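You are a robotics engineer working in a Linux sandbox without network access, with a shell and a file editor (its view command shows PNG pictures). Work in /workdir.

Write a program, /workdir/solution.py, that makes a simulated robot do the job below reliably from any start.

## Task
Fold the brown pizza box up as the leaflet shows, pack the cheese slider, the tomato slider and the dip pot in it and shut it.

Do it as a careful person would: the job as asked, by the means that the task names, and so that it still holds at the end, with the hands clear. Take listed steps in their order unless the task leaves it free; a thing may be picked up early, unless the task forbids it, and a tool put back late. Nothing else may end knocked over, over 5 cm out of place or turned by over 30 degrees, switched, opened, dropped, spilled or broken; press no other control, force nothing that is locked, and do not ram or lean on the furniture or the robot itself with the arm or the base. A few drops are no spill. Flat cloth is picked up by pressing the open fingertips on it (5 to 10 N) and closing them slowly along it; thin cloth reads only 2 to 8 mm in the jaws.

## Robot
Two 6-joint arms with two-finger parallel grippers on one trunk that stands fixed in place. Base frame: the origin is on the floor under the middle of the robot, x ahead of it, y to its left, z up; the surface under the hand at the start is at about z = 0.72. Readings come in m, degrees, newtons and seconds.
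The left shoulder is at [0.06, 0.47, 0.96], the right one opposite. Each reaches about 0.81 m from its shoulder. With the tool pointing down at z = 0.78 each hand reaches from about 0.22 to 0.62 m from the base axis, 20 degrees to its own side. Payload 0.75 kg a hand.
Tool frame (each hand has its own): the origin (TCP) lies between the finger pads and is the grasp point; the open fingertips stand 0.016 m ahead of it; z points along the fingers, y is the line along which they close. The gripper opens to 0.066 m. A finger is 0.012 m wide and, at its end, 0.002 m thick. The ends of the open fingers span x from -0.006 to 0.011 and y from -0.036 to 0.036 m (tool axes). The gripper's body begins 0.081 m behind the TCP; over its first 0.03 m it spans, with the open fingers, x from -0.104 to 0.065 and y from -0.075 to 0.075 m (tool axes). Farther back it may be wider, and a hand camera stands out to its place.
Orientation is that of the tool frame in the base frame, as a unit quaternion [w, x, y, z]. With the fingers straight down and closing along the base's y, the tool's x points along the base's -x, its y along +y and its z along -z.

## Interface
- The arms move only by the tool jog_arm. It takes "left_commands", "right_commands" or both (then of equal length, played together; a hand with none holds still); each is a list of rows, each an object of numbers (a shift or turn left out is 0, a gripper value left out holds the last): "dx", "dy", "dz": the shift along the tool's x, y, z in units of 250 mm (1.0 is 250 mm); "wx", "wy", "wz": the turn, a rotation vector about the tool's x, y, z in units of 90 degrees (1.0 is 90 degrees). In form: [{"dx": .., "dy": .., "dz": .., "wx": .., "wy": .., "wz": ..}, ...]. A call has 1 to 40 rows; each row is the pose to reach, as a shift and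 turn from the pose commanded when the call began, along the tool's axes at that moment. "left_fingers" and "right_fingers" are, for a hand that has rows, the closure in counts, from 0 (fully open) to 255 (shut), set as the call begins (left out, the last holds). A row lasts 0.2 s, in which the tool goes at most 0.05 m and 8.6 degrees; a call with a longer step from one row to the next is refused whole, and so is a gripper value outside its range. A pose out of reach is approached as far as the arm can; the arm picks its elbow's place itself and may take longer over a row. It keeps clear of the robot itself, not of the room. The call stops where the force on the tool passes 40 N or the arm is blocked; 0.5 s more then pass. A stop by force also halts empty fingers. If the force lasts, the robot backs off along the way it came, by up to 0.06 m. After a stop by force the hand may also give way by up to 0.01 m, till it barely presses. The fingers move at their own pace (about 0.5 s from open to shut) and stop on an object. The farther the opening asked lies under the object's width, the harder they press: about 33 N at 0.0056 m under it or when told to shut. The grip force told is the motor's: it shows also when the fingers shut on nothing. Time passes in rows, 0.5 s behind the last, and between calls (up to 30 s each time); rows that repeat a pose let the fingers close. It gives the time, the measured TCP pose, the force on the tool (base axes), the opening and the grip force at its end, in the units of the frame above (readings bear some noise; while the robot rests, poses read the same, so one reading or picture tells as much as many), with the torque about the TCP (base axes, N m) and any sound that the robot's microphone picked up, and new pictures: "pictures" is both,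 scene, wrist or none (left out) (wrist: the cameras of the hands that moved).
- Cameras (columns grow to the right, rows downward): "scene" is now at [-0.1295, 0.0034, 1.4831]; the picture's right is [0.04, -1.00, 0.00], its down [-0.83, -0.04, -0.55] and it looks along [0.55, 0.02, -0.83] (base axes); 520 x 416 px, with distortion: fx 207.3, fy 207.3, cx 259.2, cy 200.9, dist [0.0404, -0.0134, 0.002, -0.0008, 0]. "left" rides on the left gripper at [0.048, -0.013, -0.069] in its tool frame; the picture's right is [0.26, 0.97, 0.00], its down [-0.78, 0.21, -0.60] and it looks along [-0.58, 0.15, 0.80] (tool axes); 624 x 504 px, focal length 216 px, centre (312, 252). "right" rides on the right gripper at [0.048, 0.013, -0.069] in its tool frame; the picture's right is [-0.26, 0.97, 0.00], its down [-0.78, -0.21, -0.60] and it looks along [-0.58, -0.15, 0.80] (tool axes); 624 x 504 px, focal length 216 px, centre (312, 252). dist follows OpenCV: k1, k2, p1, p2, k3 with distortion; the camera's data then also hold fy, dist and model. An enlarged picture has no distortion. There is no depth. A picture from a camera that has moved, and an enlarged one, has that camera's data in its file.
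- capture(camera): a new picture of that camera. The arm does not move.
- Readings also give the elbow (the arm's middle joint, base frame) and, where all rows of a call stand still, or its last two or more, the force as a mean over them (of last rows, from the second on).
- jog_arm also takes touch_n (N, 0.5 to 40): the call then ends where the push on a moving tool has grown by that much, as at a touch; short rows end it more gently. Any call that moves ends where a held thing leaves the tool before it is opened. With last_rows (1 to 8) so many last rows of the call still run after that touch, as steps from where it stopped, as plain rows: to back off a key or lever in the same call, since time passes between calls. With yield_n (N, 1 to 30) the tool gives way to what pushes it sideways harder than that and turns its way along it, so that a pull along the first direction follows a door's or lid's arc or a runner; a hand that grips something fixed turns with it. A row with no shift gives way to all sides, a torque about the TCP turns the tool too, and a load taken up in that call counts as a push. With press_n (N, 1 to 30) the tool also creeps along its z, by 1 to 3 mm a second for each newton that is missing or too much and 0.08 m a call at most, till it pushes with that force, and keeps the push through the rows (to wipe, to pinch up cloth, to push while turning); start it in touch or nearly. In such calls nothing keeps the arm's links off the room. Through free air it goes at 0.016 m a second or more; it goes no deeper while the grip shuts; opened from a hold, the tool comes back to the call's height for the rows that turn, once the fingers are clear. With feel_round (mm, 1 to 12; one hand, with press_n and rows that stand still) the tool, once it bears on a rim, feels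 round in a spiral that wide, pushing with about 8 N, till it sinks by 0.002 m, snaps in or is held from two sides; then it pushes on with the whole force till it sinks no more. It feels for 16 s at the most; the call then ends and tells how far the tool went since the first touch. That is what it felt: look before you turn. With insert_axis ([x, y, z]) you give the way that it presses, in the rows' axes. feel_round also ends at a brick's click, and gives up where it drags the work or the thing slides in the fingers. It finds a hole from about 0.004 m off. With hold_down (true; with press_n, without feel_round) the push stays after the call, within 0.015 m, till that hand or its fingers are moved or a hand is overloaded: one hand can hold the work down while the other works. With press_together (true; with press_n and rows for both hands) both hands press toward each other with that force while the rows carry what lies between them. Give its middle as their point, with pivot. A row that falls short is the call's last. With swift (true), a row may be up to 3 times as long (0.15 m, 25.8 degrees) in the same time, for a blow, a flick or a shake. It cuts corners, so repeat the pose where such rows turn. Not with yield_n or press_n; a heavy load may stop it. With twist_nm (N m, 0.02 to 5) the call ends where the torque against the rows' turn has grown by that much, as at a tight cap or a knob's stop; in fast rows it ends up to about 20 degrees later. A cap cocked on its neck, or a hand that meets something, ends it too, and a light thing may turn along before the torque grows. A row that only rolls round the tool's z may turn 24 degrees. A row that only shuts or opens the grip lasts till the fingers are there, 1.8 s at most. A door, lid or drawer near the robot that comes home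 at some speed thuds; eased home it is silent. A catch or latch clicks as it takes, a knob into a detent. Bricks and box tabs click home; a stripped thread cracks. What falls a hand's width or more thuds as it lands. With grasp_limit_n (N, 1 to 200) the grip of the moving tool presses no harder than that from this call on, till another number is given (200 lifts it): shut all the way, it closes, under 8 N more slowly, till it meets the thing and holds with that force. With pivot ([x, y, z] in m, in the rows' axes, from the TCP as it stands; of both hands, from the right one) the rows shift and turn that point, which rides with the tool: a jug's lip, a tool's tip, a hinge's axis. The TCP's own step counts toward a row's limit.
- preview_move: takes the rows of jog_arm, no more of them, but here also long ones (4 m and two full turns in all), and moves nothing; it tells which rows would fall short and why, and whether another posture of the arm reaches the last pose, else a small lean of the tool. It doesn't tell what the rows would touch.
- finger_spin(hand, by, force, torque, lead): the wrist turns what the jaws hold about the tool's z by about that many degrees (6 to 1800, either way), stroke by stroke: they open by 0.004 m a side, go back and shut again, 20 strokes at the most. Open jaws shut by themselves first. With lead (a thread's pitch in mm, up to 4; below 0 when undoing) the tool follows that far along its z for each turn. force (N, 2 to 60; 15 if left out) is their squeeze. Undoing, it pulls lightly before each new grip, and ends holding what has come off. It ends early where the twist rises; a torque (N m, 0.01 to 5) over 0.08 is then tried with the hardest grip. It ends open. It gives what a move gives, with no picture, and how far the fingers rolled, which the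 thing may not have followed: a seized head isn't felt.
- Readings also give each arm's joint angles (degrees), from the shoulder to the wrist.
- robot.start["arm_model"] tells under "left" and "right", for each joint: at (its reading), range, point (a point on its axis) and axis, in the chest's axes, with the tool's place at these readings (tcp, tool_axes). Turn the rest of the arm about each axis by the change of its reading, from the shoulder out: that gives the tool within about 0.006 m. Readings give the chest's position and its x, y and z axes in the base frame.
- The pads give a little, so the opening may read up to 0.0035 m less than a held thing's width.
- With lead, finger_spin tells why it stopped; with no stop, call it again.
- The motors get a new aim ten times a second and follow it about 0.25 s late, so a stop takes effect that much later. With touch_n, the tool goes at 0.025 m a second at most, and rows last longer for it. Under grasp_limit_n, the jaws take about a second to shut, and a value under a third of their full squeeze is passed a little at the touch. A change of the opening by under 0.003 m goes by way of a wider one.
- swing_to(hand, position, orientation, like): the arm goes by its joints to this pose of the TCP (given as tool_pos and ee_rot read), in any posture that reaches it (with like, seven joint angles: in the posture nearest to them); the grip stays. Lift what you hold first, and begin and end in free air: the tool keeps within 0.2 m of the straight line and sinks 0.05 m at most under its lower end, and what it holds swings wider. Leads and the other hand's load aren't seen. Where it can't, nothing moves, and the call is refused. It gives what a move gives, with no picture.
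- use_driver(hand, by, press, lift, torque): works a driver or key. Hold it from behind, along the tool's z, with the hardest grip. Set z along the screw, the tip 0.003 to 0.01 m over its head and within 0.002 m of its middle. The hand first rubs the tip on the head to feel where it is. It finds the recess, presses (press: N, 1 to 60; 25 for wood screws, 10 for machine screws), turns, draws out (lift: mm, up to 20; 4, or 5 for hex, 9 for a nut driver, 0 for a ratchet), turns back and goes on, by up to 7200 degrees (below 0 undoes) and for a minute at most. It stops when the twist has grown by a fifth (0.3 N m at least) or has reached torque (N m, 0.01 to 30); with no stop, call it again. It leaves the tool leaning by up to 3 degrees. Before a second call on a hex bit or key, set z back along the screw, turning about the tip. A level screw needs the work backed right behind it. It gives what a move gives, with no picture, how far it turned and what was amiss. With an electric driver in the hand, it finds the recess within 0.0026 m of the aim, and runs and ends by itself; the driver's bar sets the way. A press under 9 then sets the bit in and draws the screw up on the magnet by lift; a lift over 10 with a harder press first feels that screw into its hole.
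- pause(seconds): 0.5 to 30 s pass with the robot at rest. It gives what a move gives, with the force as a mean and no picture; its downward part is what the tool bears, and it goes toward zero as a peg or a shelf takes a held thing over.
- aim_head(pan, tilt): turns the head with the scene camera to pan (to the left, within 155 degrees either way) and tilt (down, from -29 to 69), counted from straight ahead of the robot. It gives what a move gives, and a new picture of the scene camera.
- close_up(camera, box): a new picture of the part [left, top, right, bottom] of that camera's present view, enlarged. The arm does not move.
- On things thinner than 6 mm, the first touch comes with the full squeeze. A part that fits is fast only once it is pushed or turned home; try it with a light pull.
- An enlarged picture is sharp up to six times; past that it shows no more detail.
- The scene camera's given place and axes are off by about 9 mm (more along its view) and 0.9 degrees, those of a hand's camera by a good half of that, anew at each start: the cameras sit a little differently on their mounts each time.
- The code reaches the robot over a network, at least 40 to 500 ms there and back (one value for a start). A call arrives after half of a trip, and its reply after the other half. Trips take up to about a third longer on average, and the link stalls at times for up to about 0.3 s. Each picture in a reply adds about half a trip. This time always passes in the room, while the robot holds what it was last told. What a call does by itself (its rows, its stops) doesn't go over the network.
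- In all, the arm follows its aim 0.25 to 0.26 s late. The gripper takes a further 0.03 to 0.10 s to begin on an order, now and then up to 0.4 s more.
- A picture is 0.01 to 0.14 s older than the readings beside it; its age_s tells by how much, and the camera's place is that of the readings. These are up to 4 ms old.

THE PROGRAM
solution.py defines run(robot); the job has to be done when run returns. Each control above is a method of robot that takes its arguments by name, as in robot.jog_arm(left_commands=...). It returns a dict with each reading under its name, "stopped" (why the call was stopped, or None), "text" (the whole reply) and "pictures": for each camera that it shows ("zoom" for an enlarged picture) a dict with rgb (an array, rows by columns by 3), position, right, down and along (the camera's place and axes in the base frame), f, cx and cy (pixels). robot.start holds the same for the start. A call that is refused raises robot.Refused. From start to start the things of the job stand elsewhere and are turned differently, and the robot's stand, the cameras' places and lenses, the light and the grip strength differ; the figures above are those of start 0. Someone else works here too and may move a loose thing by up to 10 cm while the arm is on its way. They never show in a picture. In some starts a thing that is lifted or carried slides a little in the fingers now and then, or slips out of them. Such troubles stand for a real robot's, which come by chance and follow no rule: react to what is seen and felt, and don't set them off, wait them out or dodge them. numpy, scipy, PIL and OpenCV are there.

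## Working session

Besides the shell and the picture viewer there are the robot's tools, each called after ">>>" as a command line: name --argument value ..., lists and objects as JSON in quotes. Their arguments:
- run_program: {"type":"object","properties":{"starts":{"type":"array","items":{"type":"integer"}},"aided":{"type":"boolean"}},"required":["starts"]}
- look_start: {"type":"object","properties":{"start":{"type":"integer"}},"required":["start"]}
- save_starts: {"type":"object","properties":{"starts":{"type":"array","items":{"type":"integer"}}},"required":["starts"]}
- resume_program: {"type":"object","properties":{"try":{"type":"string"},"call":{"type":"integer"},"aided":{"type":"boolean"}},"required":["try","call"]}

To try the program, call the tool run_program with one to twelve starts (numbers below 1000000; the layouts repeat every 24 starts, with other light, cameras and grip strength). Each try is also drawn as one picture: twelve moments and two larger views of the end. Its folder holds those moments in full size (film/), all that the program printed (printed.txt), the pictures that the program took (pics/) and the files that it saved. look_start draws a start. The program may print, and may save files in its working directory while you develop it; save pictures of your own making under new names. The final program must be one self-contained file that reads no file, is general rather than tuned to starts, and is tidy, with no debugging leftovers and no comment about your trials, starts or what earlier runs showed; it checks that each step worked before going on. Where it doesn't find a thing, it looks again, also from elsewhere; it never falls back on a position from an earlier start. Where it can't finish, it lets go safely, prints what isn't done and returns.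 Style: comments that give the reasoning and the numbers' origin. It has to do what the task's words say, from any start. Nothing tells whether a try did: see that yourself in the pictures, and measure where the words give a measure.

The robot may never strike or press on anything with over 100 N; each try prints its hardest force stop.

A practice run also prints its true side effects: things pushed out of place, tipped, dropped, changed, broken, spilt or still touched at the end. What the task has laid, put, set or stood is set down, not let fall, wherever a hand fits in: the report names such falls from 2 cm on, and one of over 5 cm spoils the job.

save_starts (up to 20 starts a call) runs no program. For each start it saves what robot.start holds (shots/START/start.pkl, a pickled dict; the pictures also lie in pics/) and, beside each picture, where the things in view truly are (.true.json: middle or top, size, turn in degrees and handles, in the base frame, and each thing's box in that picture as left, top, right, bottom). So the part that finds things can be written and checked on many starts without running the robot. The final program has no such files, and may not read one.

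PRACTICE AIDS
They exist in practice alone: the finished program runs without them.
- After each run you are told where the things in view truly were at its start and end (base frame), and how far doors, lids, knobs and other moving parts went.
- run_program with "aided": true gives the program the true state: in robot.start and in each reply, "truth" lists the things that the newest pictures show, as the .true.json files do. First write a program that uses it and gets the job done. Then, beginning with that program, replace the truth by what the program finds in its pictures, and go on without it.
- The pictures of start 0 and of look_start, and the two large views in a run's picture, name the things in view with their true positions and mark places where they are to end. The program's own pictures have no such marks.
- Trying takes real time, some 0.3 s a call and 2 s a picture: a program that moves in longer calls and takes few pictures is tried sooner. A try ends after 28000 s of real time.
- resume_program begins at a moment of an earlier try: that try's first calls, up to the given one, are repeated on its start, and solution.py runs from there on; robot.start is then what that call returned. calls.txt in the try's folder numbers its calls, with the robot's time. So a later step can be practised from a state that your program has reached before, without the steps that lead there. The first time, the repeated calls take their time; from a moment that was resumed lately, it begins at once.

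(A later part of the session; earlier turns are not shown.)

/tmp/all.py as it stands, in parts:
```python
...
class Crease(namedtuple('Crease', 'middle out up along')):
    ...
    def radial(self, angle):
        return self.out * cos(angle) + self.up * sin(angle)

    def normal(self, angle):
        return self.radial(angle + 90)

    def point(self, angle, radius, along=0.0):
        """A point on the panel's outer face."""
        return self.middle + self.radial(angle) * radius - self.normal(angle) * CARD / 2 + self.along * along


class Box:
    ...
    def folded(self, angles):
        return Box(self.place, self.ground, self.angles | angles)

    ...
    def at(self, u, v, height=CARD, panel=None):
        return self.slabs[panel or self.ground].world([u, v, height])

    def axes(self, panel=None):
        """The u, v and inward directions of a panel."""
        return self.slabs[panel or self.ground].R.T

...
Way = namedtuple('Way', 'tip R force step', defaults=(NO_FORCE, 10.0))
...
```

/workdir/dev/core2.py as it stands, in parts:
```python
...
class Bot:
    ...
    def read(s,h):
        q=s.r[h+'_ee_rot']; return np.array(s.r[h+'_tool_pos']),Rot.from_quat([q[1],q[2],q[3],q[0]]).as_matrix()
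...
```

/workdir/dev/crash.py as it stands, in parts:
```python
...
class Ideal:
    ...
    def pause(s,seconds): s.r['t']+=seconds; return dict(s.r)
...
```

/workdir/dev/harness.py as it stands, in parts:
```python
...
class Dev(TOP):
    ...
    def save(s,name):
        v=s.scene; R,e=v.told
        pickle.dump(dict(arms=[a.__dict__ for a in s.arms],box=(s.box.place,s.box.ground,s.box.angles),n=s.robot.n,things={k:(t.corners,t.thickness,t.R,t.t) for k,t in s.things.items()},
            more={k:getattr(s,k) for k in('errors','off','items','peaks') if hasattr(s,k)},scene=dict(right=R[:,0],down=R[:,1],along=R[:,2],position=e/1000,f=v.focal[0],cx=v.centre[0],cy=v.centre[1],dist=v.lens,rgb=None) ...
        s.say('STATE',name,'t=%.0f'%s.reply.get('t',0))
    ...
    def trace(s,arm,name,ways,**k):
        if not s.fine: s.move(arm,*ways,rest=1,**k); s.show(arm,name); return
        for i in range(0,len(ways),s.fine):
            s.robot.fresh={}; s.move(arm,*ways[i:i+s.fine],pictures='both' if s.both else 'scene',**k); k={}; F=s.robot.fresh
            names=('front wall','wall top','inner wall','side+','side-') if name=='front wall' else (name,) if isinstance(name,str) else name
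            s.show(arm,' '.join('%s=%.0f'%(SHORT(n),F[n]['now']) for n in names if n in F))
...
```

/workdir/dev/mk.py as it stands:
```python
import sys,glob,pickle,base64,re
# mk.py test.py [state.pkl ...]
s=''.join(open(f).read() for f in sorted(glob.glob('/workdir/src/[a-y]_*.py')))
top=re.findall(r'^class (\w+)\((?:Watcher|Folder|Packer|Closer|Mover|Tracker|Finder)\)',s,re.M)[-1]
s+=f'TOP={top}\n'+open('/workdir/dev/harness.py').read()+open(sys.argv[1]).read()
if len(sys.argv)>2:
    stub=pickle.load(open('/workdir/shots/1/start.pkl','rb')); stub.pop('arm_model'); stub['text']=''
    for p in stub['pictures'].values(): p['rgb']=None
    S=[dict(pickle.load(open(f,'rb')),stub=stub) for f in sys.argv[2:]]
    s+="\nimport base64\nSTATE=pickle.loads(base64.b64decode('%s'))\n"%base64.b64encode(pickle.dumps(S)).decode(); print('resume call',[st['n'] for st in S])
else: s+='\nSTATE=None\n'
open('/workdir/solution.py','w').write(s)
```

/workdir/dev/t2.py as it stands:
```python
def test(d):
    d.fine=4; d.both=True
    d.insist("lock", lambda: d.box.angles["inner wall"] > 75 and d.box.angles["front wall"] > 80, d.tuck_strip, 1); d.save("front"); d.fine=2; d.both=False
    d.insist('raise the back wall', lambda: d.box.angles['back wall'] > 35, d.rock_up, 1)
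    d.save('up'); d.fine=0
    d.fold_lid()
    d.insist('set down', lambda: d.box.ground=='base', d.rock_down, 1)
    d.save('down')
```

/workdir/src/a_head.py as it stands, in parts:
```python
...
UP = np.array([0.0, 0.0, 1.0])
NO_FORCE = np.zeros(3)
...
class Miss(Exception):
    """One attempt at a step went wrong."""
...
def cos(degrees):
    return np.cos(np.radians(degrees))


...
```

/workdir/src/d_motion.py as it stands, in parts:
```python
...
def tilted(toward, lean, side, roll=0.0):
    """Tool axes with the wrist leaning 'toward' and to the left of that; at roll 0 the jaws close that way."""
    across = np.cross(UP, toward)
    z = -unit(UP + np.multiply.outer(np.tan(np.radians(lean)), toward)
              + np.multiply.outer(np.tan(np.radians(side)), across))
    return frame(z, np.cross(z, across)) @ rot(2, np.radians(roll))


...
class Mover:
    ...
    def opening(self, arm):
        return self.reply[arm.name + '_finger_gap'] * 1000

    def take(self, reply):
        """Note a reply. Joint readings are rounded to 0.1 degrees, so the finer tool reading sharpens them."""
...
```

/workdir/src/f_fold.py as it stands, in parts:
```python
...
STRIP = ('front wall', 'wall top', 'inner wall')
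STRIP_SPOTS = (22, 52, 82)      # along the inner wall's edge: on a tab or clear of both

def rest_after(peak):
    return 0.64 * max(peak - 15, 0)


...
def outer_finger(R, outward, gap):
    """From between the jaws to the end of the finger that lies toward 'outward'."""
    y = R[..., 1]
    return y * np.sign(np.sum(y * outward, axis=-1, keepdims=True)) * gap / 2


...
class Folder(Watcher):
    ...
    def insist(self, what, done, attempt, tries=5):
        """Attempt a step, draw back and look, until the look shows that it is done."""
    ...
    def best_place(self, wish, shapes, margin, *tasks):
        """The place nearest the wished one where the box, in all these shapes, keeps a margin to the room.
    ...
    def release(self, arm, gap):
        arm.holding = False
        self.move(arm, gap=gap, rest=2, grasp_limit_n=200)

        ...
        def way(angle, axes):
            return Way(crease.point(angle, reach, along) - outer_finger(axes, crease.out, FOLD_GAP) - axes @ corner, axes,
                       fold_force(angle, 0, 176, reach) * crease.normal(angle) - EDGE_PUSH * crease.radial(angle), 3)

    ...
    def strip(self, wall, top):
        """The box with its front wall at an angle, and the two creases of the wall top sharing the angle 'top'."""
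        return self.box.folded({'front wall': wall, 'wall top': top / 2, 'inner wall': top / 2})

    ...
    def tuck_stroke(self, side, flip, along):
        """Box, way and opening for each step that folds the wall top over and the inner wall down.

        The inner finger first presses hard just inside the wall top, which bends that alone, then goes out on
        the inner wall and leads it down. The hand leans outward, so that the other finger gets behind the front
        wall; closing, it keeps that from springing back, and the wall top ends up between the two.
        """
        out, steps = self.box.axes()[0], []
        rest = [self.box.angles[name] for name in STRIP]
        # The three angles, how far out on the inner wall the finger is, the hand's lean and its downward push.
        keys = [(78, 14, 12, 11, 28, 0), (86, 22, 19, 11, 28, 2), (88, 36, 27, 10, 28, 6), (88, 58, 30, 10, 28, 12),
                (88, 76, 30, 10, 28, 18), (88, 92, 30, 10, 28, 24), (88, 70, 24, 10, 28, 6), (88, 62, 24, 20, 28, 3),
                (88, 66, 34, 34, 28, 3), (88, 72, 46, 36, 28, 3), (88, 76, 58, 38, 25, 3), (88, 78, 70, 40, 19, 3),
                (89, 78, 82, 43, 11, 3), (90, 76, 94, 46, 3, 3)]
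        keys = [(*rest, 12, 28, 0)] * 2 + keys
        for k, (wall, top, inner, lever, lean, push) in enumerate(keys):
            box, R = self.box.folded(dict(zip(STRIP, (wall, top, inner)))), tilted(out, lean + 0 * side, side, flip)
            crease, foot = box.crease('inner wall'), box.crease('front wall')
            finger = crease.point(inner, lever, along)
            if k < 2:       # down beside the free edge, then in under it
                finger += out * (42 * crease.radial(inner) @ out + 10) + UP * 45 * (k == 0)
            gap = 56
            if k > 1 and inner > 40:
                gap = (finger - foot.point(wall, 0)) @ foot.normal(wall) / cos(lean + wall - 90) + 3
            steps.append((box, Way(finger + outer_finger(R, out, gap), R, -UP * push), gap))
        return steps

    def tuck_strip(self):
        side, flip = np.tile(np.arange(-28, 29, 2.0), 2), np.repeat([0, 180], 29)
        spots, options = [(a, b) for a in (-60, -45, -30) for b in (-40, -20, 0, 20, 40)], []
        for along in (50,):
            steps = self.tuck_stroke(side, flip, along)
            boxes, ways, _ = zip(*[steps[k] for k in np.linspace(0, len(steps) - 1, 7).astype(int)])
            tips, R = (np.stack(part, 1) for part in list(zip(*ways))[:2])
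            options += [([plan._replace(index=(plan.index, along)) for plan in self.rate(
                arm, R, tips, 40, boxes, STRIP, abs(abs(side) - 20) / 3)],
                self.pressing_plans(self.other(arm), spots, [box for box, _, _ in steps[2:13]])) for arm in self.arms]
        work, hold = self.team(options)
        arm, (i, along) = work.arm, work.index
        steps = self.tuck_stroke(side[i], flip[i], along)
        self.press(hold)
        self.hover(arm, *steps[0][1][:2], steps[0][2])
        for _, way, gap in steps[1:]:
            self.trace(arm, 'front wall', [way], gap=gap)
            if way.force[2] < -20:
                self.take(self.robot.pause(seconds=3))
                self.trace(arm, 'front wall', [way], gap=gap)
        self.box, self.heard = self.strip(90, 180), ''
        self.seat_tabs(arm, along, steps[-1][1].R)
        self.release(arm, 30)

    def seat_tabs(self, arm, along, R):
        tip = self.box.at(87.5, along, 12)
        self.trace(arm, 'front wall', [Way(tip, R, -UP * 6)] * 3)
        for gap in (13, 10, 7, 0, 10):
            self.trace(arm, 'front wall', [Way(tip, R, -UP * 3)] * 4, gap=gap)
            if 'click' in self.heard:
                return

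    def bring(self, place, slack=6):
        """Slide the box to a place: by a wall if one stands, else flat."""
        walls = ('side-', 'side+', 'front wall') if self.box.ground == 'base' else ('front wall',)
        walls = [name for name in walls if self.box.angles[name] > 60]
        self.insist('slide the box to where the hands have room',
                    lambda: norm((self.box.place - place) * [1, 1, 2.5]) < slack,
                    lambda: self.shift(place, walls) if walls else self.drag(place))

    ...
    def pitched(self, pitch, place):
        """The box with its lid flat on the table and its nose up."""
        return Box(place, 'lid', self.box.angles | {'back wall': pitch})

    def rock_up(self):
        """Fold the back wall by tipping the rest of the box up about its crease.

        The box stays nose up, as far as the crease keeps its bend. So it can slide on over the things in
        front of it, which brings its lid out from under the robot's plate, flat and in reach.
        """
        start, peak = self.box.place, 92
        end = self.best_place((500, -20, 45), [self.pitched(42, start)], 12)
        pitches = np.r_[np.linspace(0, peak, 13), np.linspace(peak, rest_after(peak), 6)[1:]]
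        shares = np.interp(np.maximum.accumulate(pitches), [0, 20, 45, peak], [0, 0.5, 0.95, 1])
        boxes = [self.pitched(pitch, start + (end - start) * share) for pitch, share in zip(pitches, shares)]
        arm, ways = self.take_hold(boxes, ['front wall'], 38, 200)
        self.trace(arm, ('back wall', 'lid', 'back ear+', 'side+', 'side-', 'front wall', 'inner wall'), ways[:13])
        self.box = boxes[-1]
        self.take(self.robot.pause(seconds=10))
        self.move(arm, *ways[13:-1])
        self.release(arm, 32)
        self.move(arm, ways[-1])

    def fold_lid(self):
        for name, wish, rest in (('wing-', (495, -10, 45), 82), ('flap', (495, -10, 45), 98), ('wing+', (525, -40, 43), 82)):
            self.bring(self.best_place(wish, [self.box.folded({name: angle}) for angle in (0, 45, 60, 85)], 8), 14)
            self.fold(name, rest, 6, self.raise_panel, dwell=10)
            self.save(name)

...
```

```bash
cd /workdir; python3 - <<'E'
s=open('src/f_fold.py').read()
a=s.index('        keys = [(78, 14, 12, 11'); b=s.index('            steps.append((box, Way(finger + outer_finger(R, out, gap), R, -UP * push), gap))')
new='''        keys = [(78, 14, 12, 35, 28, 0), (86, 22, 19, 35, 28, 1), (88, 34, 27, 35, 28, 2), (88, 47, 29, 35, 30, 3),
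                (88, 57, 30, 34, 33, 3), (88, 58, 30, 24, 35, 5), (88, 60, 30, 14, 35, 8), (88, 72, 33, 12, 35, 14),
                (88, 86, 38, 12, 33, 20), (88, 90, 52, 16, 26, 18), (89, 88, 66, 24, 16, 14), (90, 82, 80, 34, 7, 10),
                (90, 78, 92, 45, 2, 6)]
        keys = [(*rest, 34, 28, 0)] * 2 + keys
        for k, (wall, top, inner, lever, lean, push) in enumerate(keys):
            box, R = self.box.folded(dict(zip(STRIP, (wall, top, inner)))), tilted(out, lean + 0 * side, side, flip)
            crease, foot = box.crease('inner wall'), box.crease('front wall')
            finger = crease.point(inner, lever, along)
            if k < 2:       # down beside the free edge, then in under it
                finger += out * (20 * crease.radial(inner) @ out + 12) + UP * 25 * (k == 0)
            gap = 56
            if k > 1 and top + inner > 80:
                gap = (finger - foot.point(wall, 0)) @ foot.normal(wall) / cos(lean + wall - 90) + 1
'''
s=s[:a]+new+s[b:]
s=s.replace('''            if way.force[2] < -20:
                self.take(self.robot.pause(seconds=3))
                self.trace(arm, 'front wall', [way], gap=gap)
''','')
s=s.replace("steps[2:13]","steps[2:11]")
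open('src/f_fold.py','w').write(s)
E
python3 dev/mk.py dev/t2.py runs/038_start20/state_strip.pkl; N=200 python3 dev/crash.py | head -20
```

```text
resume call [221]
221 team 83 apart 37: l 25 at [180 50] z [-3 -37] | r 28 at [-60 -20] z [2 -15]
227    l tip [174 51 70] err [-6 1 0] ff [0 0 0] F [-0 1 0] gap 56.0 grip 0.0
228    l tip [115 43 103] err [-6 -7 19] ff [0 0 0] F [-0 1 0] gap 56.0 grip 0.0
229    l tip [93 48 82] err [-5 -2 4] ff [0 0 -1] F [-0 1 0] gap 56.0 grip 0.0
230    l tip [80 49 70] err [-5 -1 2] ff [0 0 -2] F [-0 1 0] gap 56.0 grip 0.0
231    l tip [78 49 59] err [-1 -1 0] ff [0 0 -3] F [-0 1 0] gap 56.0 grip 0.0
232    l tip [75 49 52] err [1 -1 0] ff [0 0 -3] F [-0 1 0] gap 48.9 grip 0.0
233    l tip [81 54 46] err [2 4 -7] ff [0 0 -5] F [-0 1 0] gap 38.2 grip 0.0
234    l tip [87 53 53] err [2 3 -1] ff [0 0 -8] F [-0 1 0] gap 26.6 grip 0.0
235    l tip [89 60 32] err [4 10 -19] ff [0 0 -14] F [-0 1 0] gap 24.8 grip 0.0
236    l tip [89 72 12] err [3 22 -33] ff [0 0 -20] F [-0 1 0] gap 23.3 grip 0.0
237    l tip [87 67 16] err [1 17 -24] ff [0 0 -18] F [-0 1 0] gap 22.4 grip 0.0
238    l tip [83 62 16] err [-1 12 -17] ff [0 0 -14] F [-0 1 0] gap 22.1 grip 0.0
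239    l tip [82 60 13] err [-2 10 -11] ff [0 0 -10] F [-0 1 0] gap 21.5 grip 0.0
240    l tip [81 54 10] err [-4 4 -4] ff [0 0 -6] F [-0 1 0] gap 18.9 grip 0.0
241    l tip [89 54 7] err [2 4 -5] ff [0 0 -6] F [-0 1 0] gap 18.9 grip 0.0
242    l tip [88 51 12] err [1 1 -0] ff [0 0 -3] F [-0 1 0] gap 13.8 grip 0.0
243    l tip [88 51 12] err [1 1 -0] ff [0 0 -3] F [-0 1 0] gap 11.3 grip 0.0
244    l tip [88 51 12] err [1 1 -0] ff [0 0 -3] F [-0 1 0] gap 8.5 grip 0.0
245    l tip [88 51 12] err [1 1 -0] ff [0 0 -3] F [-0 1 0] gap 2.0 grip 0.0
```

>>> resume_program --try "038_start20" --call 221 --aided true

```text
start 20: the program ran to its end; ended at 545 s after 30 calls; force stops 0; side effects: none; picture: runs/046_start20/film.png
truly, at the start (base frame, m): brown pizza box middle [0.327, -0.247, 0.721], turned 114.0 degrees; cheese slider middle [0.594, 0.038, 0.745], turned -45.0 degrees; brown pizza box inside top [0.325, -0.247, 0.723], turned 114.0 degrees; tomato slider middle [0.656, 0.101, 0.745], turned -5.0 degrees; dip pot middle [0.532, -0.024, 0.738], turned -45.0 degrees; brown pizza box front wall middle [0.436, -0.199, 0.721], turned to -0.0 degrees (shut 90.0, open 0.0); brown pizza box wall top middle [0.464, -0.186, 0.721], turned to -0.0 degrees (shut 90.0, open 0.0); brown pizza box right front ear middle [0.384, -0.086, 0.721], turned to -0.0 degrees (shut 90.0, open 0.0); brown pizza box right side middle [0.276, -0.133, 0.721], turned to 0.0 degrees (shut 90.0, open 0.0); brown pizza box inner wall middle [0.492, -0.174, 0.721], turned to -0.0 degrees (shut 90.0, open 0.0); brown pizza box left front ear middle [0.484, -0.313, 0.721], turned to -0.0 degrees (shut 90.0, open 0.0); brown pizza box left side middle [0.377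, -0.36, 0.721], turned to 0.0 degrees (shut 90.0, open 0.0); brown pizza box back wall middle [0.217, -0.295, 0.721], turned to -0.0 degrees (shut 90.0, open 0.0); brown pizza box left back ear middle [0.269, -0.408, 0.721], turned to 0.0 degrees (shut 90.0, open 0.0); order tray middle [0.594, 0.038, 0.724], turned -45.0 degrees; pizza box leaflet middle [0.449, -0.538, 0.853], turned -141.0 degrees
truly, at the end (base frame, m): brown pizza box middle [0.321, -0.182, 0.722], turned 137.0 degrees; cheese slider middle [0.595, 0.039, 0.745], turned -45.0 degrees; brown pizza box inside top [0.319, -0.183, 0.723], turned 137.0 degrees; tomato slider middle [0.657, 0.101, 0.745], turned -5.0 degrees; dip pot middle [0.533, -0.023, 0.738], turned -45.0 degrees; brown pizza box right front ear middle [0.33, -0.07, 0.751], turned to 88.4 degrees (shut 90.0, open 0.0); brown pizza box left back ear middle [0.31, -0.294, 0.75], turned to 87.4 degrees (shut 90.0, open 0.0); brown pizza box inner wall middle [0.388, -0.109, 0.785], turned to 43.2 degrees (shut 90.0, open 0.0); brown pizza box wall top middle [0.405, -0.091, 0.768], turned to 54.9 degrees (shut 90.0, open 0.0); brown pizza box right side middle [0.248, -0.115, 0.749], turned to 86.6 degrees (shut 90.0, open 0.0); brown pizza box back wall middle [0.24, -0.269, 0.722], turned to -0.0 degrees (shut 90.0, open 0.0); brown pizza box right back ear middle [0.209, -0.201, 0.751], turned to 86.5 degrees (shut 90.0, open 0.0); brown pizza box front wall middle [0.394, -0.102, 0.743], turned to 52.3 degrees (shut 90.0, open 0.0); brown pizza box left side middle [0.392, -0.248, 0.749], turned to 87.7 degrees (shut 90.0, open 0.0); brown pizza box left front ear middle [0.431, -0.163, 0.75], turned to 89.3 degrees (shut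 90.0, open 0.0); brown pizza box lid middle [0.162, -0.353, 0.721], turned to 0.0 degrees (shut 90.0, open 0.0)
truly, parts that move: brown pizza box front wall turns from 90 (shut) to 0 (open) degrees: -0 at the start, -0 to 91 on the way, 52.3 at the end; brown pizza box wall top turns from 90 (shut) to 0 (open) degrees: -0 at the start, -0 to 96.1 on the way, 54.9 at the end; brown pizza box right front ear turns from 90 (shut) to 0 (open) degrees: -0 at the start, -0 to 97.4 on the way, 88.4 at the end; brown pizza box right side turns from 90 (shut) to 0 (open) degrees: 0 at the start, 0 to 89.9 on the way, 86.6 at the end; brown pizza box inner wall turns from 90 (shut) to 0 (open) degrees: -0 at the start, -0 to 78.5 on the way, 43.2 at the end; brown pizza box left front ear turns from 90 (shut) to 0 (open) degrees: -0 at the start, -0 to 101.6 on the way, 89.3 at the end; brown pizza box left side turns from 90 (shut) to 0 (open) degrees: 0 at the start, 0 to 89.9 on the way, 87.7 at the end; brown pizza box back wall turns from 90 (shut) to 0 (open) degrees: -0 at the start, -0 to 0.2 on the way, -0 at the end
```

```bash
cd /workdir; cut -c1-170 $(ls -d runs/*|tail -1)/log.txt | grep -v "^ *\(File\|~\|\^\)"
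```

```text
221 team 83 apart 37: l 25 at [180 50] z [-3 -37] | r 28 at [-60 -20] z [2 -15]
227   FW=51 WT=13 IW=12 S+=83 S-=86 l tip [172 51 69] err [-7 1 -1] ff [0 0 0] F [-0 0 1] gap 56.0 grip 0.0
228   FW=80 WT=14 IW=12 S+=83 S-=86 l tip [120 49 82] err [0 -1 -2] ff [0 0 0] F [1 1 -2] gap 55.9 grip 0.0
229   FW=90 WT=17 IW=15 S+=83 S-=86 l tip [100 47 79] err [2 -3 1] ff [0 0 -1] F [2 5 2] gap 56.0 grip 0.1
230   FW=91 WT=30 IW=26 S+=83 S-=86 l tip [88 48 69] err [3 -2 1] ff [0 0 -2] F [3 8 4] gap 56.0 grip 0.0
231   FW=91 WT=41 IW=29 S+=83 S-=86 l tip [82 47 61] err [3 -3 3] ff [0 0 -3] F [3 4 6] gap 55.9 grip 0.2
232   FW=91 WT=54 IW=29 S+=83 S-=86 l tip [77 47 53] err [2 -3 1] ff [0 0 -3] F [3 5 5] gap 49.1 grip 0.1
233   FW=89 WT=57 IW=30 S+=84 S-=86 l tip [78 48 54] err [-1 -2 1] ff [0 0 -5] F [0 -1 7] gap 39.5 grip 2.7
234   FW=85 WT=67 IW=31 S+=85 S-=86 l tip [85 48 53] err [1 -2 -1] ff [0 0 -8] F [-2 -7 4] gap 29.3 grip 6.1
235   FW=83 WT=69 IW=32 S+=85 S-=86 l tip [87 48 53] err [1 -2 3] ff [0 0 -14] F [1 3 16] gap 27.9 grip 10.7
236   FW=85 WT=69 IW=55 S+=88 S-=88 l tip [86 48 47] err [0 -2 1] ff [0 0 -20] F [-3 -8 14] gap 25.3 grip 7.7
237   FW=89 WT=96 IW=64 S+=90 S-=90 l tip [82 65 18] err [-3 15 -22] ff [0 0 -18] F [1 3 9] gap 24.4 grip 5.6
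238   FW=89 WT=96 IW=65 S+=90 S-=90 l tip [81 64 15] err [-3 14 -18] ff [0 0 -14] F [1 4 7] gap 24.2 grip 5.0
239   FW=89 WT=96 IW=65 S+=90 S-=90 l tip [80 63 13] err [-4 13 -11] ff [0 0 -10] F [5 14 10] gap 24.4 grip 9.3
240   FW=89 WT=96 IW=65 S+=90 S-=90 l tip [81 58 13] err [-4 8 -1] ff [0 0 -6] F [8 21 15] gap 24.5 grip 19.1
241   FW=89 WT=95 IW=66 S+=90 S-=90 l tip [80 57 13] err [-7 7 1] ff [0 0 -6] F [1 9 17] gap 24.5 grip 18.8
242   FW=89 WT=94 IW=67 S+=90 S-=90 l tip [81 57 13] err [-7 7 1] ff [0 0 -3] F [2 10 14] gap 24.4 grip 18.5
243   FW=89 WT=92 IW=70 S+=89 S-=90 l tip [81 56 13] err [-7 6 1] ff [0 0 -3] F [1 9 15] gap 23.5 grip 21.1
244   FW=89 WT=91 IW=72 S+=89 S-=89 l tip [81 56 13] err [-6 6 1] ff [0 0 -3] F [1 8 13] gap 23.1 grip 20.1
245   FW=89 WT=90 IW=73 S+=89 S-=89 l tip [81 56 13] err [-6 6 1] ff [0 0 -3] F [2 8 13] gap 22.8 grip 19.7
246   FW=89 WT=86 IW=78 S+=89 S-=89 l tip [82 56 13] err [-5 6 1] ff [0 0 -3] F [2 2 2] gap 21.1 grip 20.8
251    T look [ 318.3 -181.1   46.9]  BE+=86 BE-=87 FE+=88 FE-=89 FW=52 IW=43 S+=87 S-=88 WT=55
251 Traceback (most recent call last):
    try: test(d)
    d.insist("lock", lambda: d.box.angles["inner wall"] > 75 and d.box.angles["front wall"] > 80, d.tuck_strip, 1); d.save("front"); d.fine=2; d.both=False
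    raise GiveUp(f'could not {what}')
<run_path>.GiveUp: could not lock

251 END t=545
```

```bash
cd /workdir; python3 - <<'E'
s=open('src/f_fold.py').read()
a=s.index('(88, 60, 30, 14, 35, 8)'); b=s.index('        keys = [(*rest')
s=s[:a]+'''(88, 60, 30, 15, 35, 7), (88, 72, 36, 14, 33, 10),
                (88, 82, 46, 16, 29, 10), (88, 86, 58, 21, 22, 8), (89, 86, 68, 30, 13, 5), (89, 86, 72, 44, 4, 2)]
'''+s[b:]
a=s.index('    def seat_tabs('); b=s.index('    def bring(')
s=s[:a]+'''    def seat_tabs(self, arm, along, R):
        out, _, _ = self.box.axes()
        for k in range(4):
            gap = self.opening(arm)
            tip = self.box.at(93 - gap / 2, along, 9)
            self.trace(arm, 'front wall', [Way(tip, R, -UP * 2)] * 3, gap=gap + 2)
            self.trace(arm, 'front wall', [Way(tip + UP * 2, R, UP * 2), Way(tip + UP * 4 + out * 3, R, UP * 3)] * 2, gap=8)
            for j in range(3):
                tip = self.box.at(93 - self.opening(arm) / 2 + 3, along, 13)
                self.trace(arm, 'front wall', [Way(tip, R, UP * 3 + out * 3 * j)] * 4)
                if 'click' in self.heard:
                    return

'''+s[b:]
open('src/f_fold.py','w').write(s)
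E
python3 dev/mk.py dev/t2.py runs/038_start20/state_strip.pkl; N=200 python3 dev/crash.py | head -22 | tail -8
```

```text
resume call [221]
240    l tip [74 55 7] err [-6 5 -2] ff [0 0 -2] F [-0 1 0] gap 29.2 grip 0.0
241    l tip [80 47 34] err [-3 -3 21] ff [0 0 3] F [-0 1 0] gap 9.4 grip 0.0
242    l tip [88 46 34] err [-3 -4 21] ff [0 0 3] F [-0 1 0] gap 9.4 grip 0.0
243    l tip [112 40 33] err [20 -10 20] ff [3 -0 3] F [-0 1 0] gap 9.4 grip 0.0
244    l tip [135 35 31] err [44 -15 18] ff [6 -0 3] F [-0 1 0] gap 9.4 grip 0.0
245    l tip [82 55 7] err [-6 5 -2] ff [0 0 -2] F [-0 1 0] gap 12.4 grip 0.0
246    l tip [89 47 34] err [-3 -3 21] ff [0 0 3] F [-0 1 0] gap 9.4 grip 0.0
247    l tip [89 47 34] err [-3 -3 21] ff [0 0 3] F [-0 1 0] gap 9.4 grip 0.0
```

>>> resume_program --try "038_start20" --call 221 --aided true

```text
start 20: the program ran to its end; ended at 612 s after 64 calls; force stops 0; side effects: none; picture: runs/047_start20/film.png
truly, at the start (base frame, m): brown pizza box middle [0.327, -0.247, 0.721], turned 114.0 degrees; cheese slider middle [0.594, 0.038, 0.745], turned -45.0 degrees; brown pizza box inside top [0.325, -0.247, 0.723], turned 114.0 degrees; tomato slider middle [0.656, 0.101, 0.745], turned -5.0 degrees; dip pot middle [0.532, -0.024, 0.738], turned -45.0 degrees; brown pizza box front wall middle [0.436, -0.199, 0.721], turned to -0.0 degrees (shut 90.0, open 0.0); brown pizza box wall top middle [0.464, -0.186, 0.721], turned to -0.0 degrees (shut 90.0, open 0.0); brown pizza box right front ear middle [0.384, -0.086, 0.721], turned to -0.0 degrees (shut 90.0, open 0.0); brown pizza box right side middle [0.276, -0.133, 0.721], turned to 0.0 degrees (shut 90.0, open 0.0); brown pizza box inner wall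 middle [0.492, -0.174, 0.721], turned to -0.0 degrees (shut 90.0, open 0.0); brown pizza box left front ear middle [0.484, -0.313, 0.721], turned to -0.0 degrees (shut 90.0, open 0.0); brown pizza box left side middle [0.377, -0.36, 0.721], turned to 0.0 degrees (shut 90.0, open 0.0); brown pizza box back wall middle [0.217, -0.295, 0.721], turned to -0.0 degrees (shut 90.0, open 0.0); brown pizza box left back ear middle [0.269, -0.408, 0.721], turned to 0.0 degrees (shut 90.0, open 0.0); order tray middle [0.594, 0.038, 0.724], turned -45.0 degrees; pizza box leaflet middle [0.449, -0.538, 0.853], turned -141.0 degrees
truly, at the end (base frame, m): brown pizza box middle [0.49, -0.029, 0.768], turned 136.0 degrees; cheese slider middle [0.595, 0.039, 0.745], turned -45.0 degrees; brown pizza box inside top [0.488, -0.031, 0.769], turned 136.0 degrees; tomato slider middle [0.657, 0.101, 0.745], turned -5.0 degrees; brown pizza box wall top middle [0.523, 0.005, 0.862], turned to 79.4 degrees (shut 90.0, open 0.0); brown pizza box inner wall middle [0.53, 0.013, 0.837], turned to 99.8 degrees (shut 90.0, open 0.0); brown pizza box front wall middle [0.534, 0.018, 0.839], turned to 89.6 degrees (shut 90.0, open 0.0); brown pizza box left side middle [0.55, -0.106, 0.792], turned to 89.4 degrees (shut 90.0, open 0.0); brown pizza box right side middle [0.41, 0.027, 0.792], turned to 89.3 degrees (shut 90.0, open 0.0); brown pizza box left back ear middle [0.477, -0.141, 0.747], turned to 89.3 degrees (shut 90.0, open 0.0); brown pizza box right back ear middle [0.379, -0.048, 0.747], turned to 89.3 degrees (shut 90.0, open 0.0); brown pizza box back wall middle [0.417, -0.106, 0.722], turned to 31.5 degrees (shut 90.0, open 0.0); order tray middle [0.595, 0.039, 0.724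], turned -45.0 degrees; brown pizza box lid middle [0.338, -0.189, 0.722], turned to -1.0 degrees (shut 90.0, open 0.0); brown pizza box left lid wing middle [0.418, -0.27, 0.722], turned to 0.6 degrees (shut 90.0, open 0.0); brown pizza box right lid wing middle [0.253, -0.113, 0.722], turned to 0.7 degrees (shut 90.0, open 0.0)
truly, parts that move: brown pizza box front wall turns from 90 (shut) to 0 (open) degrees: -0 at the start, -0 to 91 on the way, 89.6 at the end; brown pizza box wall top turns from 90 (shut) to 0 (open) degrees: -0 at the start, -0 to 96.9 on the way, 79.4 at the end; brown pizza box right front ear turns from 90 (shut) to 0 (open) degrees: -0 at the start, -0 to 96.7 on the way, 89.6 at the end; brown pizza box right side turns from 90 (shut) to 0 (open) degrees: 0 at the start, 0 to 90 on the way, 89.3 at the end; brown pizza box inner wall turns from 90 (shut) to 0 (open) degrees: -0 at the start, -0 to 109.7 on the way, 99.8 at the end; brown pizza box left front ear turns from 90 (shut) to 0 (open) degrees: -0 at the start, -0 to 100 on the way, 89.6 at the end; brown pizza box left side turns from 90 (shut) to 0 (open) degrees: 0 at the start, 0 to 90 on the way, 89.4 at the end; brown pizza box back wall turns from 90 (shut) to 0 (open) degrees: -0 at the start, -0.3 to 83.9 on the way, 31.5 at the end
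```

```bash
cd /workdir; cut -c1-170 $(ls -d runs/*|tail -1)/log.txt | grep -v "^ *\(File\|~\|\^\)"
```

```text
221 team 83 apart 36: l 25 at [180 50] z [-7 -31] | r 28 at [-60 -20] z [2 -15]
227   FW=51 WT=13 IW=12 S+=83 S-=86 l tip [172 52 69] err [-8 2 -1] ff [0 0 0] F [-1 -2 1] gap 56.0 grip 0.0
228   FW=79 WT=13 IW=13 S+=83 S-=86 l tip [121 49 82] err [1 -1 -1] ff [0 0 0] F [2 2 -1] gap 55.9 grip 0.0
229   FW=90 WT=17 IW=15 S+=83 S-=86 l tip [100 48 79] err [2 -2 1] ff [0 0 -1] F [2 5 3] gap 56.0 grip 0.2
230   FW=91 WT=29 IW=26 S+=83 S-=86 l tip [88 48 69] err [3 -2 1] ff [0 0 -2] F [3 7 4] gap 56.0 grip 0.1
231   FW=91 WT=40 IW=29 S+=83 S-=86 l tip [83 47 61] err [3 -3 2] ff [0 0 -3] F [2 4 6] gap 55.9 grip 0.2
232   FW=91 WT=51 IW=30 S+=83 S-=86 l tip [77 47 54] err [3 -3 3] ff [0 0 -3] F [1 5 6] gap 49.1 grip 1.0
233   FW=89 WT=56 IW=29 S+=83 S-=86 l tip [77 48 55] err [-2 -2 2] ff [0 0 -5] F [-1 -3 7] gap 39.3 grip 2.5
234   FW=85 WT=63 IW=31 S+=84 S-=86 l tip [84 48 54] err [-0 -2 -0] ff [0 0 -7] F [-3 -9 3] gap 30.2 grip 3.8
235   FW=85 WT=68 IW=33 S+=86 S-=86 l tip [83 48 52] err [-1 -2 3] ff [0 0 -10] F [-1 -4 12] gap 29.3 grip 7.9
236   FW=86 WT=77 IW=37 S+=88 S-=88 l tip [83 48 49] err [-1 -2 6] ff [0 0 -10] F [-1 -3 9] gap 26.7 grip 2.8
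237 | stopped in row 2 (left hand): the held thing left the tool; the commanded pose is now the measured one
238 | stopped in row 1 (left hand): the held thing left the tool; the commanded pose is now the measured one
239   FW=88 WT=96 IW=44 S+=90 S-=90 l tip [82 51 37] err [-2 1 0] ff [0 0 -8] F [-1 -2 4] gap 25.1 grip 2.2
240   FW=89 WT=97 IW=50 S+=90 S-=90 l tip [81 49 33] err [-2 -1 4] ff [0 0 -5] F [1 6 7] gap 25.1 grip 1.3
241   FW=89 WT=97 IW=56 S+=90 S-=90 l tip [79 48 23] err [-2 -2 7] ff [0 0 -2] F [1 6 5] gap 27.6 grip 1.3
242   FW=89 WT=97 IW=56 S+=90 S-=90 l tip [77 48 17] err [-3 -2 8] ff [0 0 -2] F [2 7 6] gap 30.7 grip 1.8
243   FW=89 WT=93 IW=69 S+=90 S-=90 l tip [81 48 16] err [-2 -2 3] ff [0 0 3] F [-6 -13 -8] gap 22.3 grip 21.5
244   FW=89 WT=90 IW=74 S+=90 S-=90 l tip [81 48 16] err [-4 -2 3] ff [0 0 3] F [-5 -13 -8] gap 21.3 grip 19.3
245   FW=89 WT=82 IW=84 S+=90 S-=90 l tip [83 48 17] err [-2 -2 4] ff [3 -0 3] F [-9 -11 -7] gap 18.6 grip 18.0
246   FW=90 WT=70 IW=104 S+=90 S-=90 l tip [88 48 17] err [2 -2 4] ff [6 -0 3] F [-10 -4 -8] gap 12.3 grip 13.2
247   FW=90 WT=70 IW=105 S+=90 S-=90 l tip [94 47 12] err [7 -3 3] ff [0 0 -2] F [-1 -2 2] gap 15.3 grip 0.6
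248   FW=90 WT=70 IW=108 S+=90 S-=90 l tip [94 48 14] err [4 -2 1] ff [0 0 3] F [-6 -15 -10] gap 10.9 grip 10.2
249   FW=90 WT=70 IW=109 S+=90 S-=90 l tip [94 49 14] err [3 -1 1] ff [0 0 3] F [-3 -7 -9] gap 10.5 grip 9.6
250   FW=90 WT=69 IW=109 S+=90 S-=90 l tip [94 49 14] err [3 -1 1] ff [3 -0 3] F [-7 -8 -7] gap 10.4 grip 7.0
251   FW=90 WT=70 IW=110 S+=90 S-=90 l tip [95 49 15] err [4 -1 2] ff [6 -0 3] F [-12 -9 -8] gap 9.8 grip 6.0
252   FW=90 WT=70 IW=109 S+=90 S-=90 l tip [95 48 10] err [7 -2 1] ff [0 0 -2] F [4 8 2] gap 12.0 grip 0.4
253   FW=90 WT=69 IW=109 S+=90 S-=90 l tip [95 49 12] err [4 -1 -1] ff [0 0 3] F [-6 -14 -9] gap 10.5 grip 7.8
254   FW=90 WT=69 IW=109 S+=90 S-=90 l tip [95 49 13] err [4 -1 -0] ff [0 0 3] F [-2 -5 -8] gap 10.4 grip 8.0
255   FW=90 WT=70 IW=110 S+=90 S-=90 l tip [95 49 13] err [5 -1 -0] ff [3 -0 3] F [-9 -11 -9] gap 9.7 grip 6.0
256   FW=90 WT=70 IW=110 S+=90 S-=90 l tip [96 50 13] err [5 -0 -0] ff [6 -0 3] F [-10 -2 -7] gap 9.8 grip 5.5
257   FW=90 WT=70 IW=109 S+=90 S-=90 l tip [96 48 10] err [8 -2 1] ff [0 0 -2] F [3 6 2] gap 12.5 grip 0.3
258   FW=90 WT=69 IW=109 S+=90 S-=90 l tip [95 49 13] err [4 -1 0] ff [0 0 3] F [-4 -12 -9] gap 10.5 grip 7.9
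259   FW=90 WT=69 IW=109 S+=90 S-=90 l tip [95 50 14] err [4 -0 1] ff [0 0 3] F [-1 -2 -8] gap 10.5 grip 8.4
260   FW=90 WT=69 IW=110 S+=90 S-=90 l tip [95 50 14] err [4 0 1] ff [3 -0 3] F [-5 -2 -8] gap 10.4 grip 8.2
261   FW=90 WT=70 IW=110 S+=90 S-=90 l tip [97 49 14] err [6 -1 1] ff [6 -0 3] F [-12 -8 -8] gap 9.8 grip 6.9
266    T look [ 325.1 -169.5   44.9]  BE+=86 BE-=87 FE+=90 FE-=90 FW=90 IW=109 S+=90 S-=90 WT=70
266 STATE front t=569
266 hold 27 right
271   pinch r tip [90 7 20] err [2 -1 1] ff [0 0 0] F [-2 -1 5] gap 8.4 grip 23.0
272   BW=4 L=2 BE+=86 S+=89 S-=89 FW=90 IW=102 r tip [127 5 42] err [-1 0 0] ff [0 0 0] F [-0 -0 -3] gap 8.4 grip 22.6
273 | heard: click, click
273   BW=11 L=8 BE+=86 S+=89 S-=89 FW=90 IW=101 r tip [193 -2 86] err [-1 0 -1] ff [0 0 0] F [-1 1 -3] gap 8.5 grip 23.0
274   BW=20 L=12 BE+=86 S+=89 S-=89 FW=90 IW=101 r tip [228 -6 125] err [-1 1 -1] ff [0 0 0] F [8 -1 -2] gap 9.1 grip 22.7
275   BW=36 L=10 BE+=86 S+=89 S-=89 FW=90 IW=101 r tip [222 -10 156] err [1 -0 -0] ff [0 0 0] F [6 -1 -2] gap 9.2 grip 23.0
276   BW=56 L=6 BE+=87 S+=89 S-=89 FW=90 IW=101 r tip [183 -10 176] err [2 0 0] ff [0 0 0] F [5 -1 -2] gap 9.2 grip 22.6
277   BW=74 L=4 BE+=88 S+=89 S-=89 FW=90 IW=101 r tip [140 -10 185] err [3 -0 3] ff [0 0 0] F [1 -0 3] gap 9.2 grip 22.9
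278   BW=83 L=3 BE+=89 S+=89 S-=89 FW=90 IW=101 r tip [118 -10 185] err [3 1 4] ff [0 0 0] F [2 1 3] gap 9.2 grip 23.1
285    T look [496.5 -19.5  46.2]  BE+=89 BE-=89 BW=32 FW=90 IW=100 L=-1 S+=89 S-=89 WT=79 W+=1 W-=1
285 Traceback (most recent call last):
    try: test(d)
    d.insist('raise the back wall', lambda: d.box.angles['back wall'] > 35, d.rock_up, 1)
    raise GiveUp(f'could not {what}')
<run_path>.GiveUp: could not raise the back wall

285 END t=611
```

```bash
cd /workdir; for d in runs/0[23]*; do python3 - "$d" <<'E'
import re,sys,os
p=sys.argv[1]+'/log.txt'
if os.path.exists(p):
    g=[float(x) for x in re.findall(r'grip ([\d.]+)',open(p).read())]
    if g: print(sys.argv[1][5:],max(g),end='; ')
E
done; ls runs/047_start20/film | head -20
```

```text
024_start1 7.8; 025_start1 9.0; 026_start1 8.6; 027_start1 7.4; 028_start1 4.7; 029_start1 7.8; 030_start1 26.3; 031_start1 26.2; 033_start1 32.7; 034_start1 23.4; 035_start1 24.0; 036_start1 26.0; 037_start1 14.6; 037_start11 16.2; 037_start20 17.2; 038_start20 23.4; 039_start20 14.3; 00_504s.png
01_519s.png
02_525s.png
03_530s.png
04_535s.png
05_542s.png
06_546s.png
07_553s.png
08_559s.png
09_565s.png
10_589s.png
11_612s.png
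```

View /workdir/runs/047_start20/film.png

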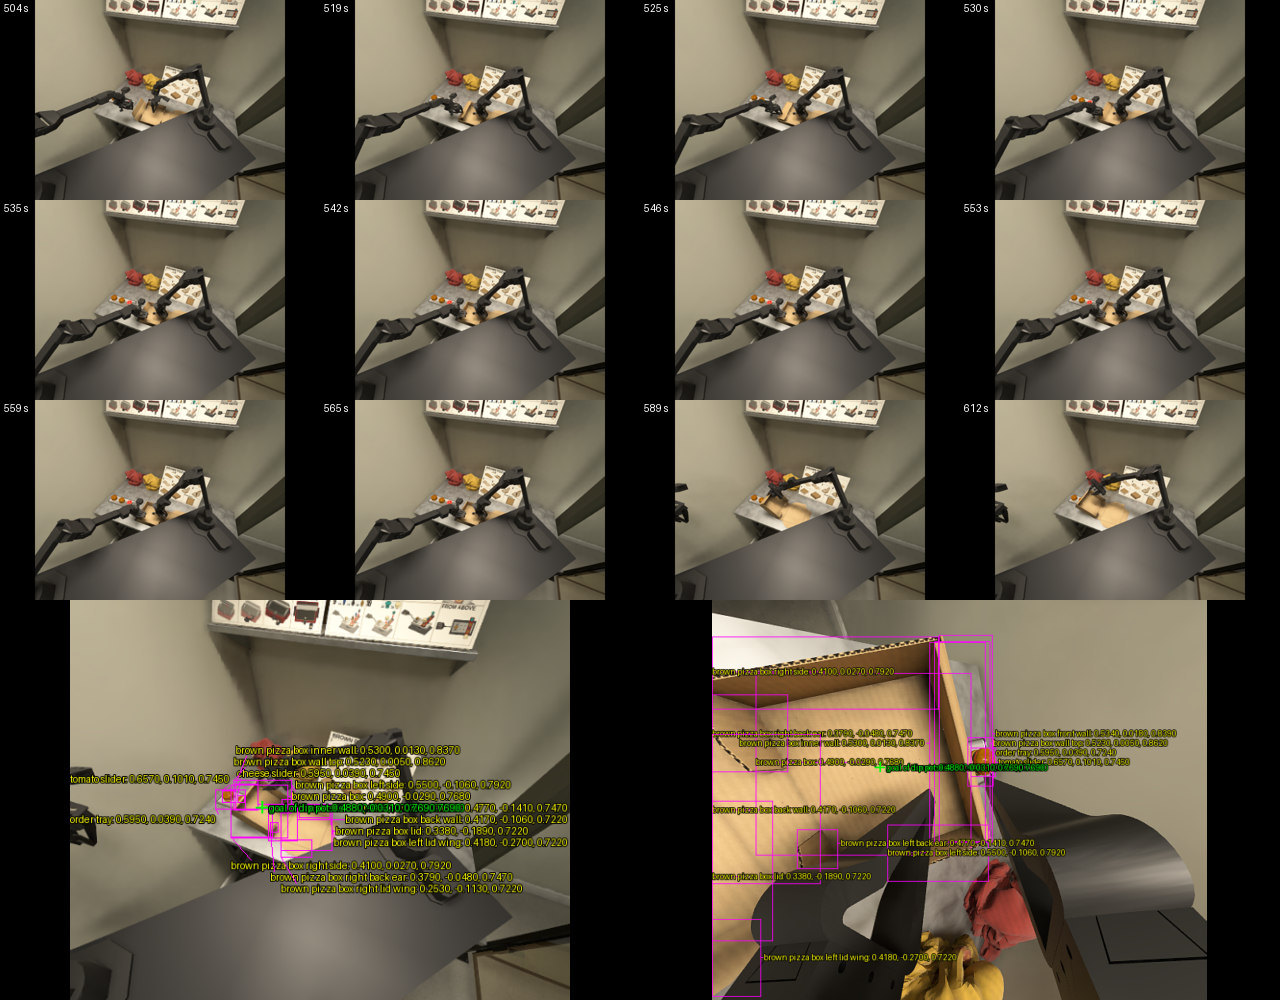

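```bash
cd /workdir; python3 - <<'E'
s=open('src/f_fold.py').read()
a=s.index('    def seat_tabs('); b=s.index('    def bring(')
s=s[:a]+'''    def seat_tabs(self, arm, along, R):
        """Squeeze the foot of the inner wall home.

        The tabs are 2 mm too long to pass and scrape over the base. A slight lift eases that,
        and an outward pull adds to the squeeze.
        """
        out, gap = self.box.axes()[0], self.opening(arm)
        self.trace(arm, 'front wall', [Way(self.box.at(93 - gap / 2, along, 9), R, -UP * 3)] * 3, gap=gap + 2)
        for pull in (0, 3, 5, 7, 0, 7, 9, 0, 9, 11):
            gap = self.opening(arm)
            tip = self.box.at(96 - gap / 2, along, 12)
            self.trace(arm, 'front wall', [Way(tip, R, UP * 3 + out * pull if gap > 11 else NO_FORCE)] * 4, gap=0)
            if 'click' in self.heard:
                return
        raise Miss('the tabs did not click')

'''+s[b:]
s=s.replace('''        self.box, self.heard = self.strip(90, 180), ''
        self.seat_tabs(arm, along, steps[-1][1].R)
        self.release(arm, 30)
''','''        self.box, self.heard, arm.holding = self.strip(90, 180), '', False
        self.seat_tabs(arm, along, steps[-1][1].R)
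        self.release(arm, 30)
''')
s=s.replace('''        start, peak = self.box.place, 92
        end = self.best_place((500, -20, 45), [self.pitched(42, start)], 12)
        pitches = np.r_[np.linspace(0, peak, 13), np.linspace(peak, rest_after(peak), 6)[1:]]''','''        start, peak = self.box.place, 97
        end = self.best_place((500, -20, 45), [self.pitched(NOSE_UP - 5, start)], 12)
        pitches = np.r_[np.linspace(0, peak, 13), np.linspace(peak, NOSE_UP, 7)[1:]]''')
s=s.replace("STRIP_SPOTS = (22","NOSE_UP = 36.0                  # what the back wall's crease keeps of a right angle, under the box's weight\nSTRIP_SPOTS = (22")
open('src/f_fold.py','w').write(s)
E
cat > dev/t2.py <<'E'
def test(d):
    d.fine=0
    d.insist('raise the back wall', lambda: d.box.angles['back wall'] > 25, d.rock_up, 1)
    d.save('up'); d.fine=0
    d.fold_lid()
    d.insist('set down', lambda: d.box.ground=='base', d.rock_down, 1)
    d.save('down')
E
python3 dev/mk.py dev/t2.py runs/047_start20/state_front.pkl; cat dev/crash.py; N=200 python3 dev/crash.py | head -22 | cut -c1-200
```

```text
resume call [266]
# runs solution.py against an ideal kinematic robot, to catch crashes before a remote run
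import sys,os,pickle,copy
src=open('/workdir/solution.py').read(); G={}; exec(compile(src,'/workdir/solution.py','exec'),G); globals().update(G)
os.makedirs('/tmp/dry',exist_ok=True); os.chdir('/tmp/dry')
class Ideal:
    Refused=RuntimeError
    def __init__(s):
        s.start=pickle.load(open('/workdir/shots/%s/start.pkl'%(sys.argv[1] if len(sys.argv)>1 else 1),'rb')); s.r=dict(s.start,text='',truth=[]); s.arms={h:Arm(h) for h in('left','right')}; s.pose={}
        for k,h in enumerate(s.arms):
            w,x,y,z=s.r[h+'_ee_rot']; s.put(h,*(STATE[0]['arms'][k]['sent'] if STATE else (np.array(s.r[h+'_tool_pos'])*1000,Rotation.from_quat([x,y,z,w]).as_matrix())))
    def put(s,h,p,R):
        s.pose[h]=p,R; a=s.arms[h]; q=a.solve(p+R@TIP,R)
        if not np.isfinite(q).all(): print('command out of reach',h); return
        s.r[h+'_tool_pos']=list(p/1000); s.r[h+'_ee_rot']=list(np.roll(Rotation.from_matrix(R).as_quat(),1)); s.r[h+'_joint angles']=list(np.insert(np.degrees(q*a.signs),2,0))
    def jog_arm(s,**k):
        for h in s.arms:
            if h+'_commands' in k:
                c=k[h+'_commands'][-1]; p,R=s.pose[h]; s.put(h,p+R@[c['dx'],c['dy'],c['dz']]*250,R@turn(np.array([c['wx'],c['wy'],c['wz']])*np.pi/2))
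            if h+'_fingers' in k: s.r[h+'_finger_gap']=np.interp(k[h+'_fingers'],[0,80,160,255],[.066,.045,.024,.002])
        s.r['t']+=0.9+0.2*max(len(k.get(h+'_commands',[])) for h in s.arms); return dict(s.r)
    def pause(s,seconds): s.r['t']+=seconds; return dict(s.r)
    def aim_head(s,**k): return dict(s.r)
    def capture(s,camera): return dict(s.r)
    def close_up(s,camera,box): return dict(s.r,pictures={'zoom':s.start['pictures']['scene']})
G['Dev'].look=lambda s,angles={},*a,**k: setattr(s,'box',s.box.folded(angles))
G['run'](Ideal()); L=open('log.txt').read().split('\n'); print('\n'.join(l[:200] for l in L[-int(os.environ.get('N',12)):]))
266 hold 26 right
271   pinch r tip [88 7 19] err [-0 4 0] ff [0 0 0] F [-0 -0 1] gap 2.0 grip 0.1
273   ('back wall', 'lid', 'back ear+', 'side+', 'side-', 'front wall', 'inner wall') r tip [100 -17 179] err [1 -2 1] ff [0 0 0] F [-0 -0 1] gap 2.0 grip 0.1
277 STATE up t=42
277 team 84 apart 51: r 29 at [-248 -124] z [-25 27] | l 24 at [-228 63] z [-17 -44]
284   wing- r tip [-237 -65 28] err [6 45 -0] ff [-0 9 -3] F [-0 -0 1] gap 40.0 grip 0.1
289   wing- r tip [-248 -32 26] err [0 17 -3] ff [0 5 -6] F [-0 -0 1] gap 40.0 grip 0.1
292 STATE wing- t=91
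292 team 53 apart 60: r 18 at [-356 -32] z [28 36] | l 5 at [-165 -12] z [-23 -53]
299   flap r tip [-326 -42 39] err [14 -5 8] ff [9 -0 -3] F [-0 -0 1] gap 40.0 grip 0.1
304   flap r tip [-269 -33 13] err [-2 -1 -3] ff [2 0 -8] F [-0 -0 1] gap 40.0 grip 0.1
307 STATE flap t=139
307 hold 30 right
312   pinch r tip [34 -3 132] err [-1 -0 -1] ff [0 0 0] F [-0 -0 1] gap 2.0 grip 0.1
315 team 73 apart 30: l 12 at [-232 124] z [-27 -23] | r 30 at [-232 -63] z [11 -11]
322   wing+ l tip [-195 87 44] err [32 -23 16] ff [0 -9 -3] F [-0 1 -0] gap 40.0 grip 0.0
327   wing+ l tip [-211 49 27] err [21 -3 -8] ff [-0 -5 -6] F [-0 1 -0] gap 40.0 grip 0.0
330 STATE wing+ t=206
330 down [525. -40.  43.] [488.1 -72.1  45.5] [ 414.4 -136.2   50.4] [42, 43, 29, 11, -4, -4, 5, 12]
330 hold 16 right
335   pinch r tip [42 54 120] err [-2 -0 -1] ff [0 0 0] F [-0 -0 1] gap 2.0 grip 0.1
338 STATE down t=227
```

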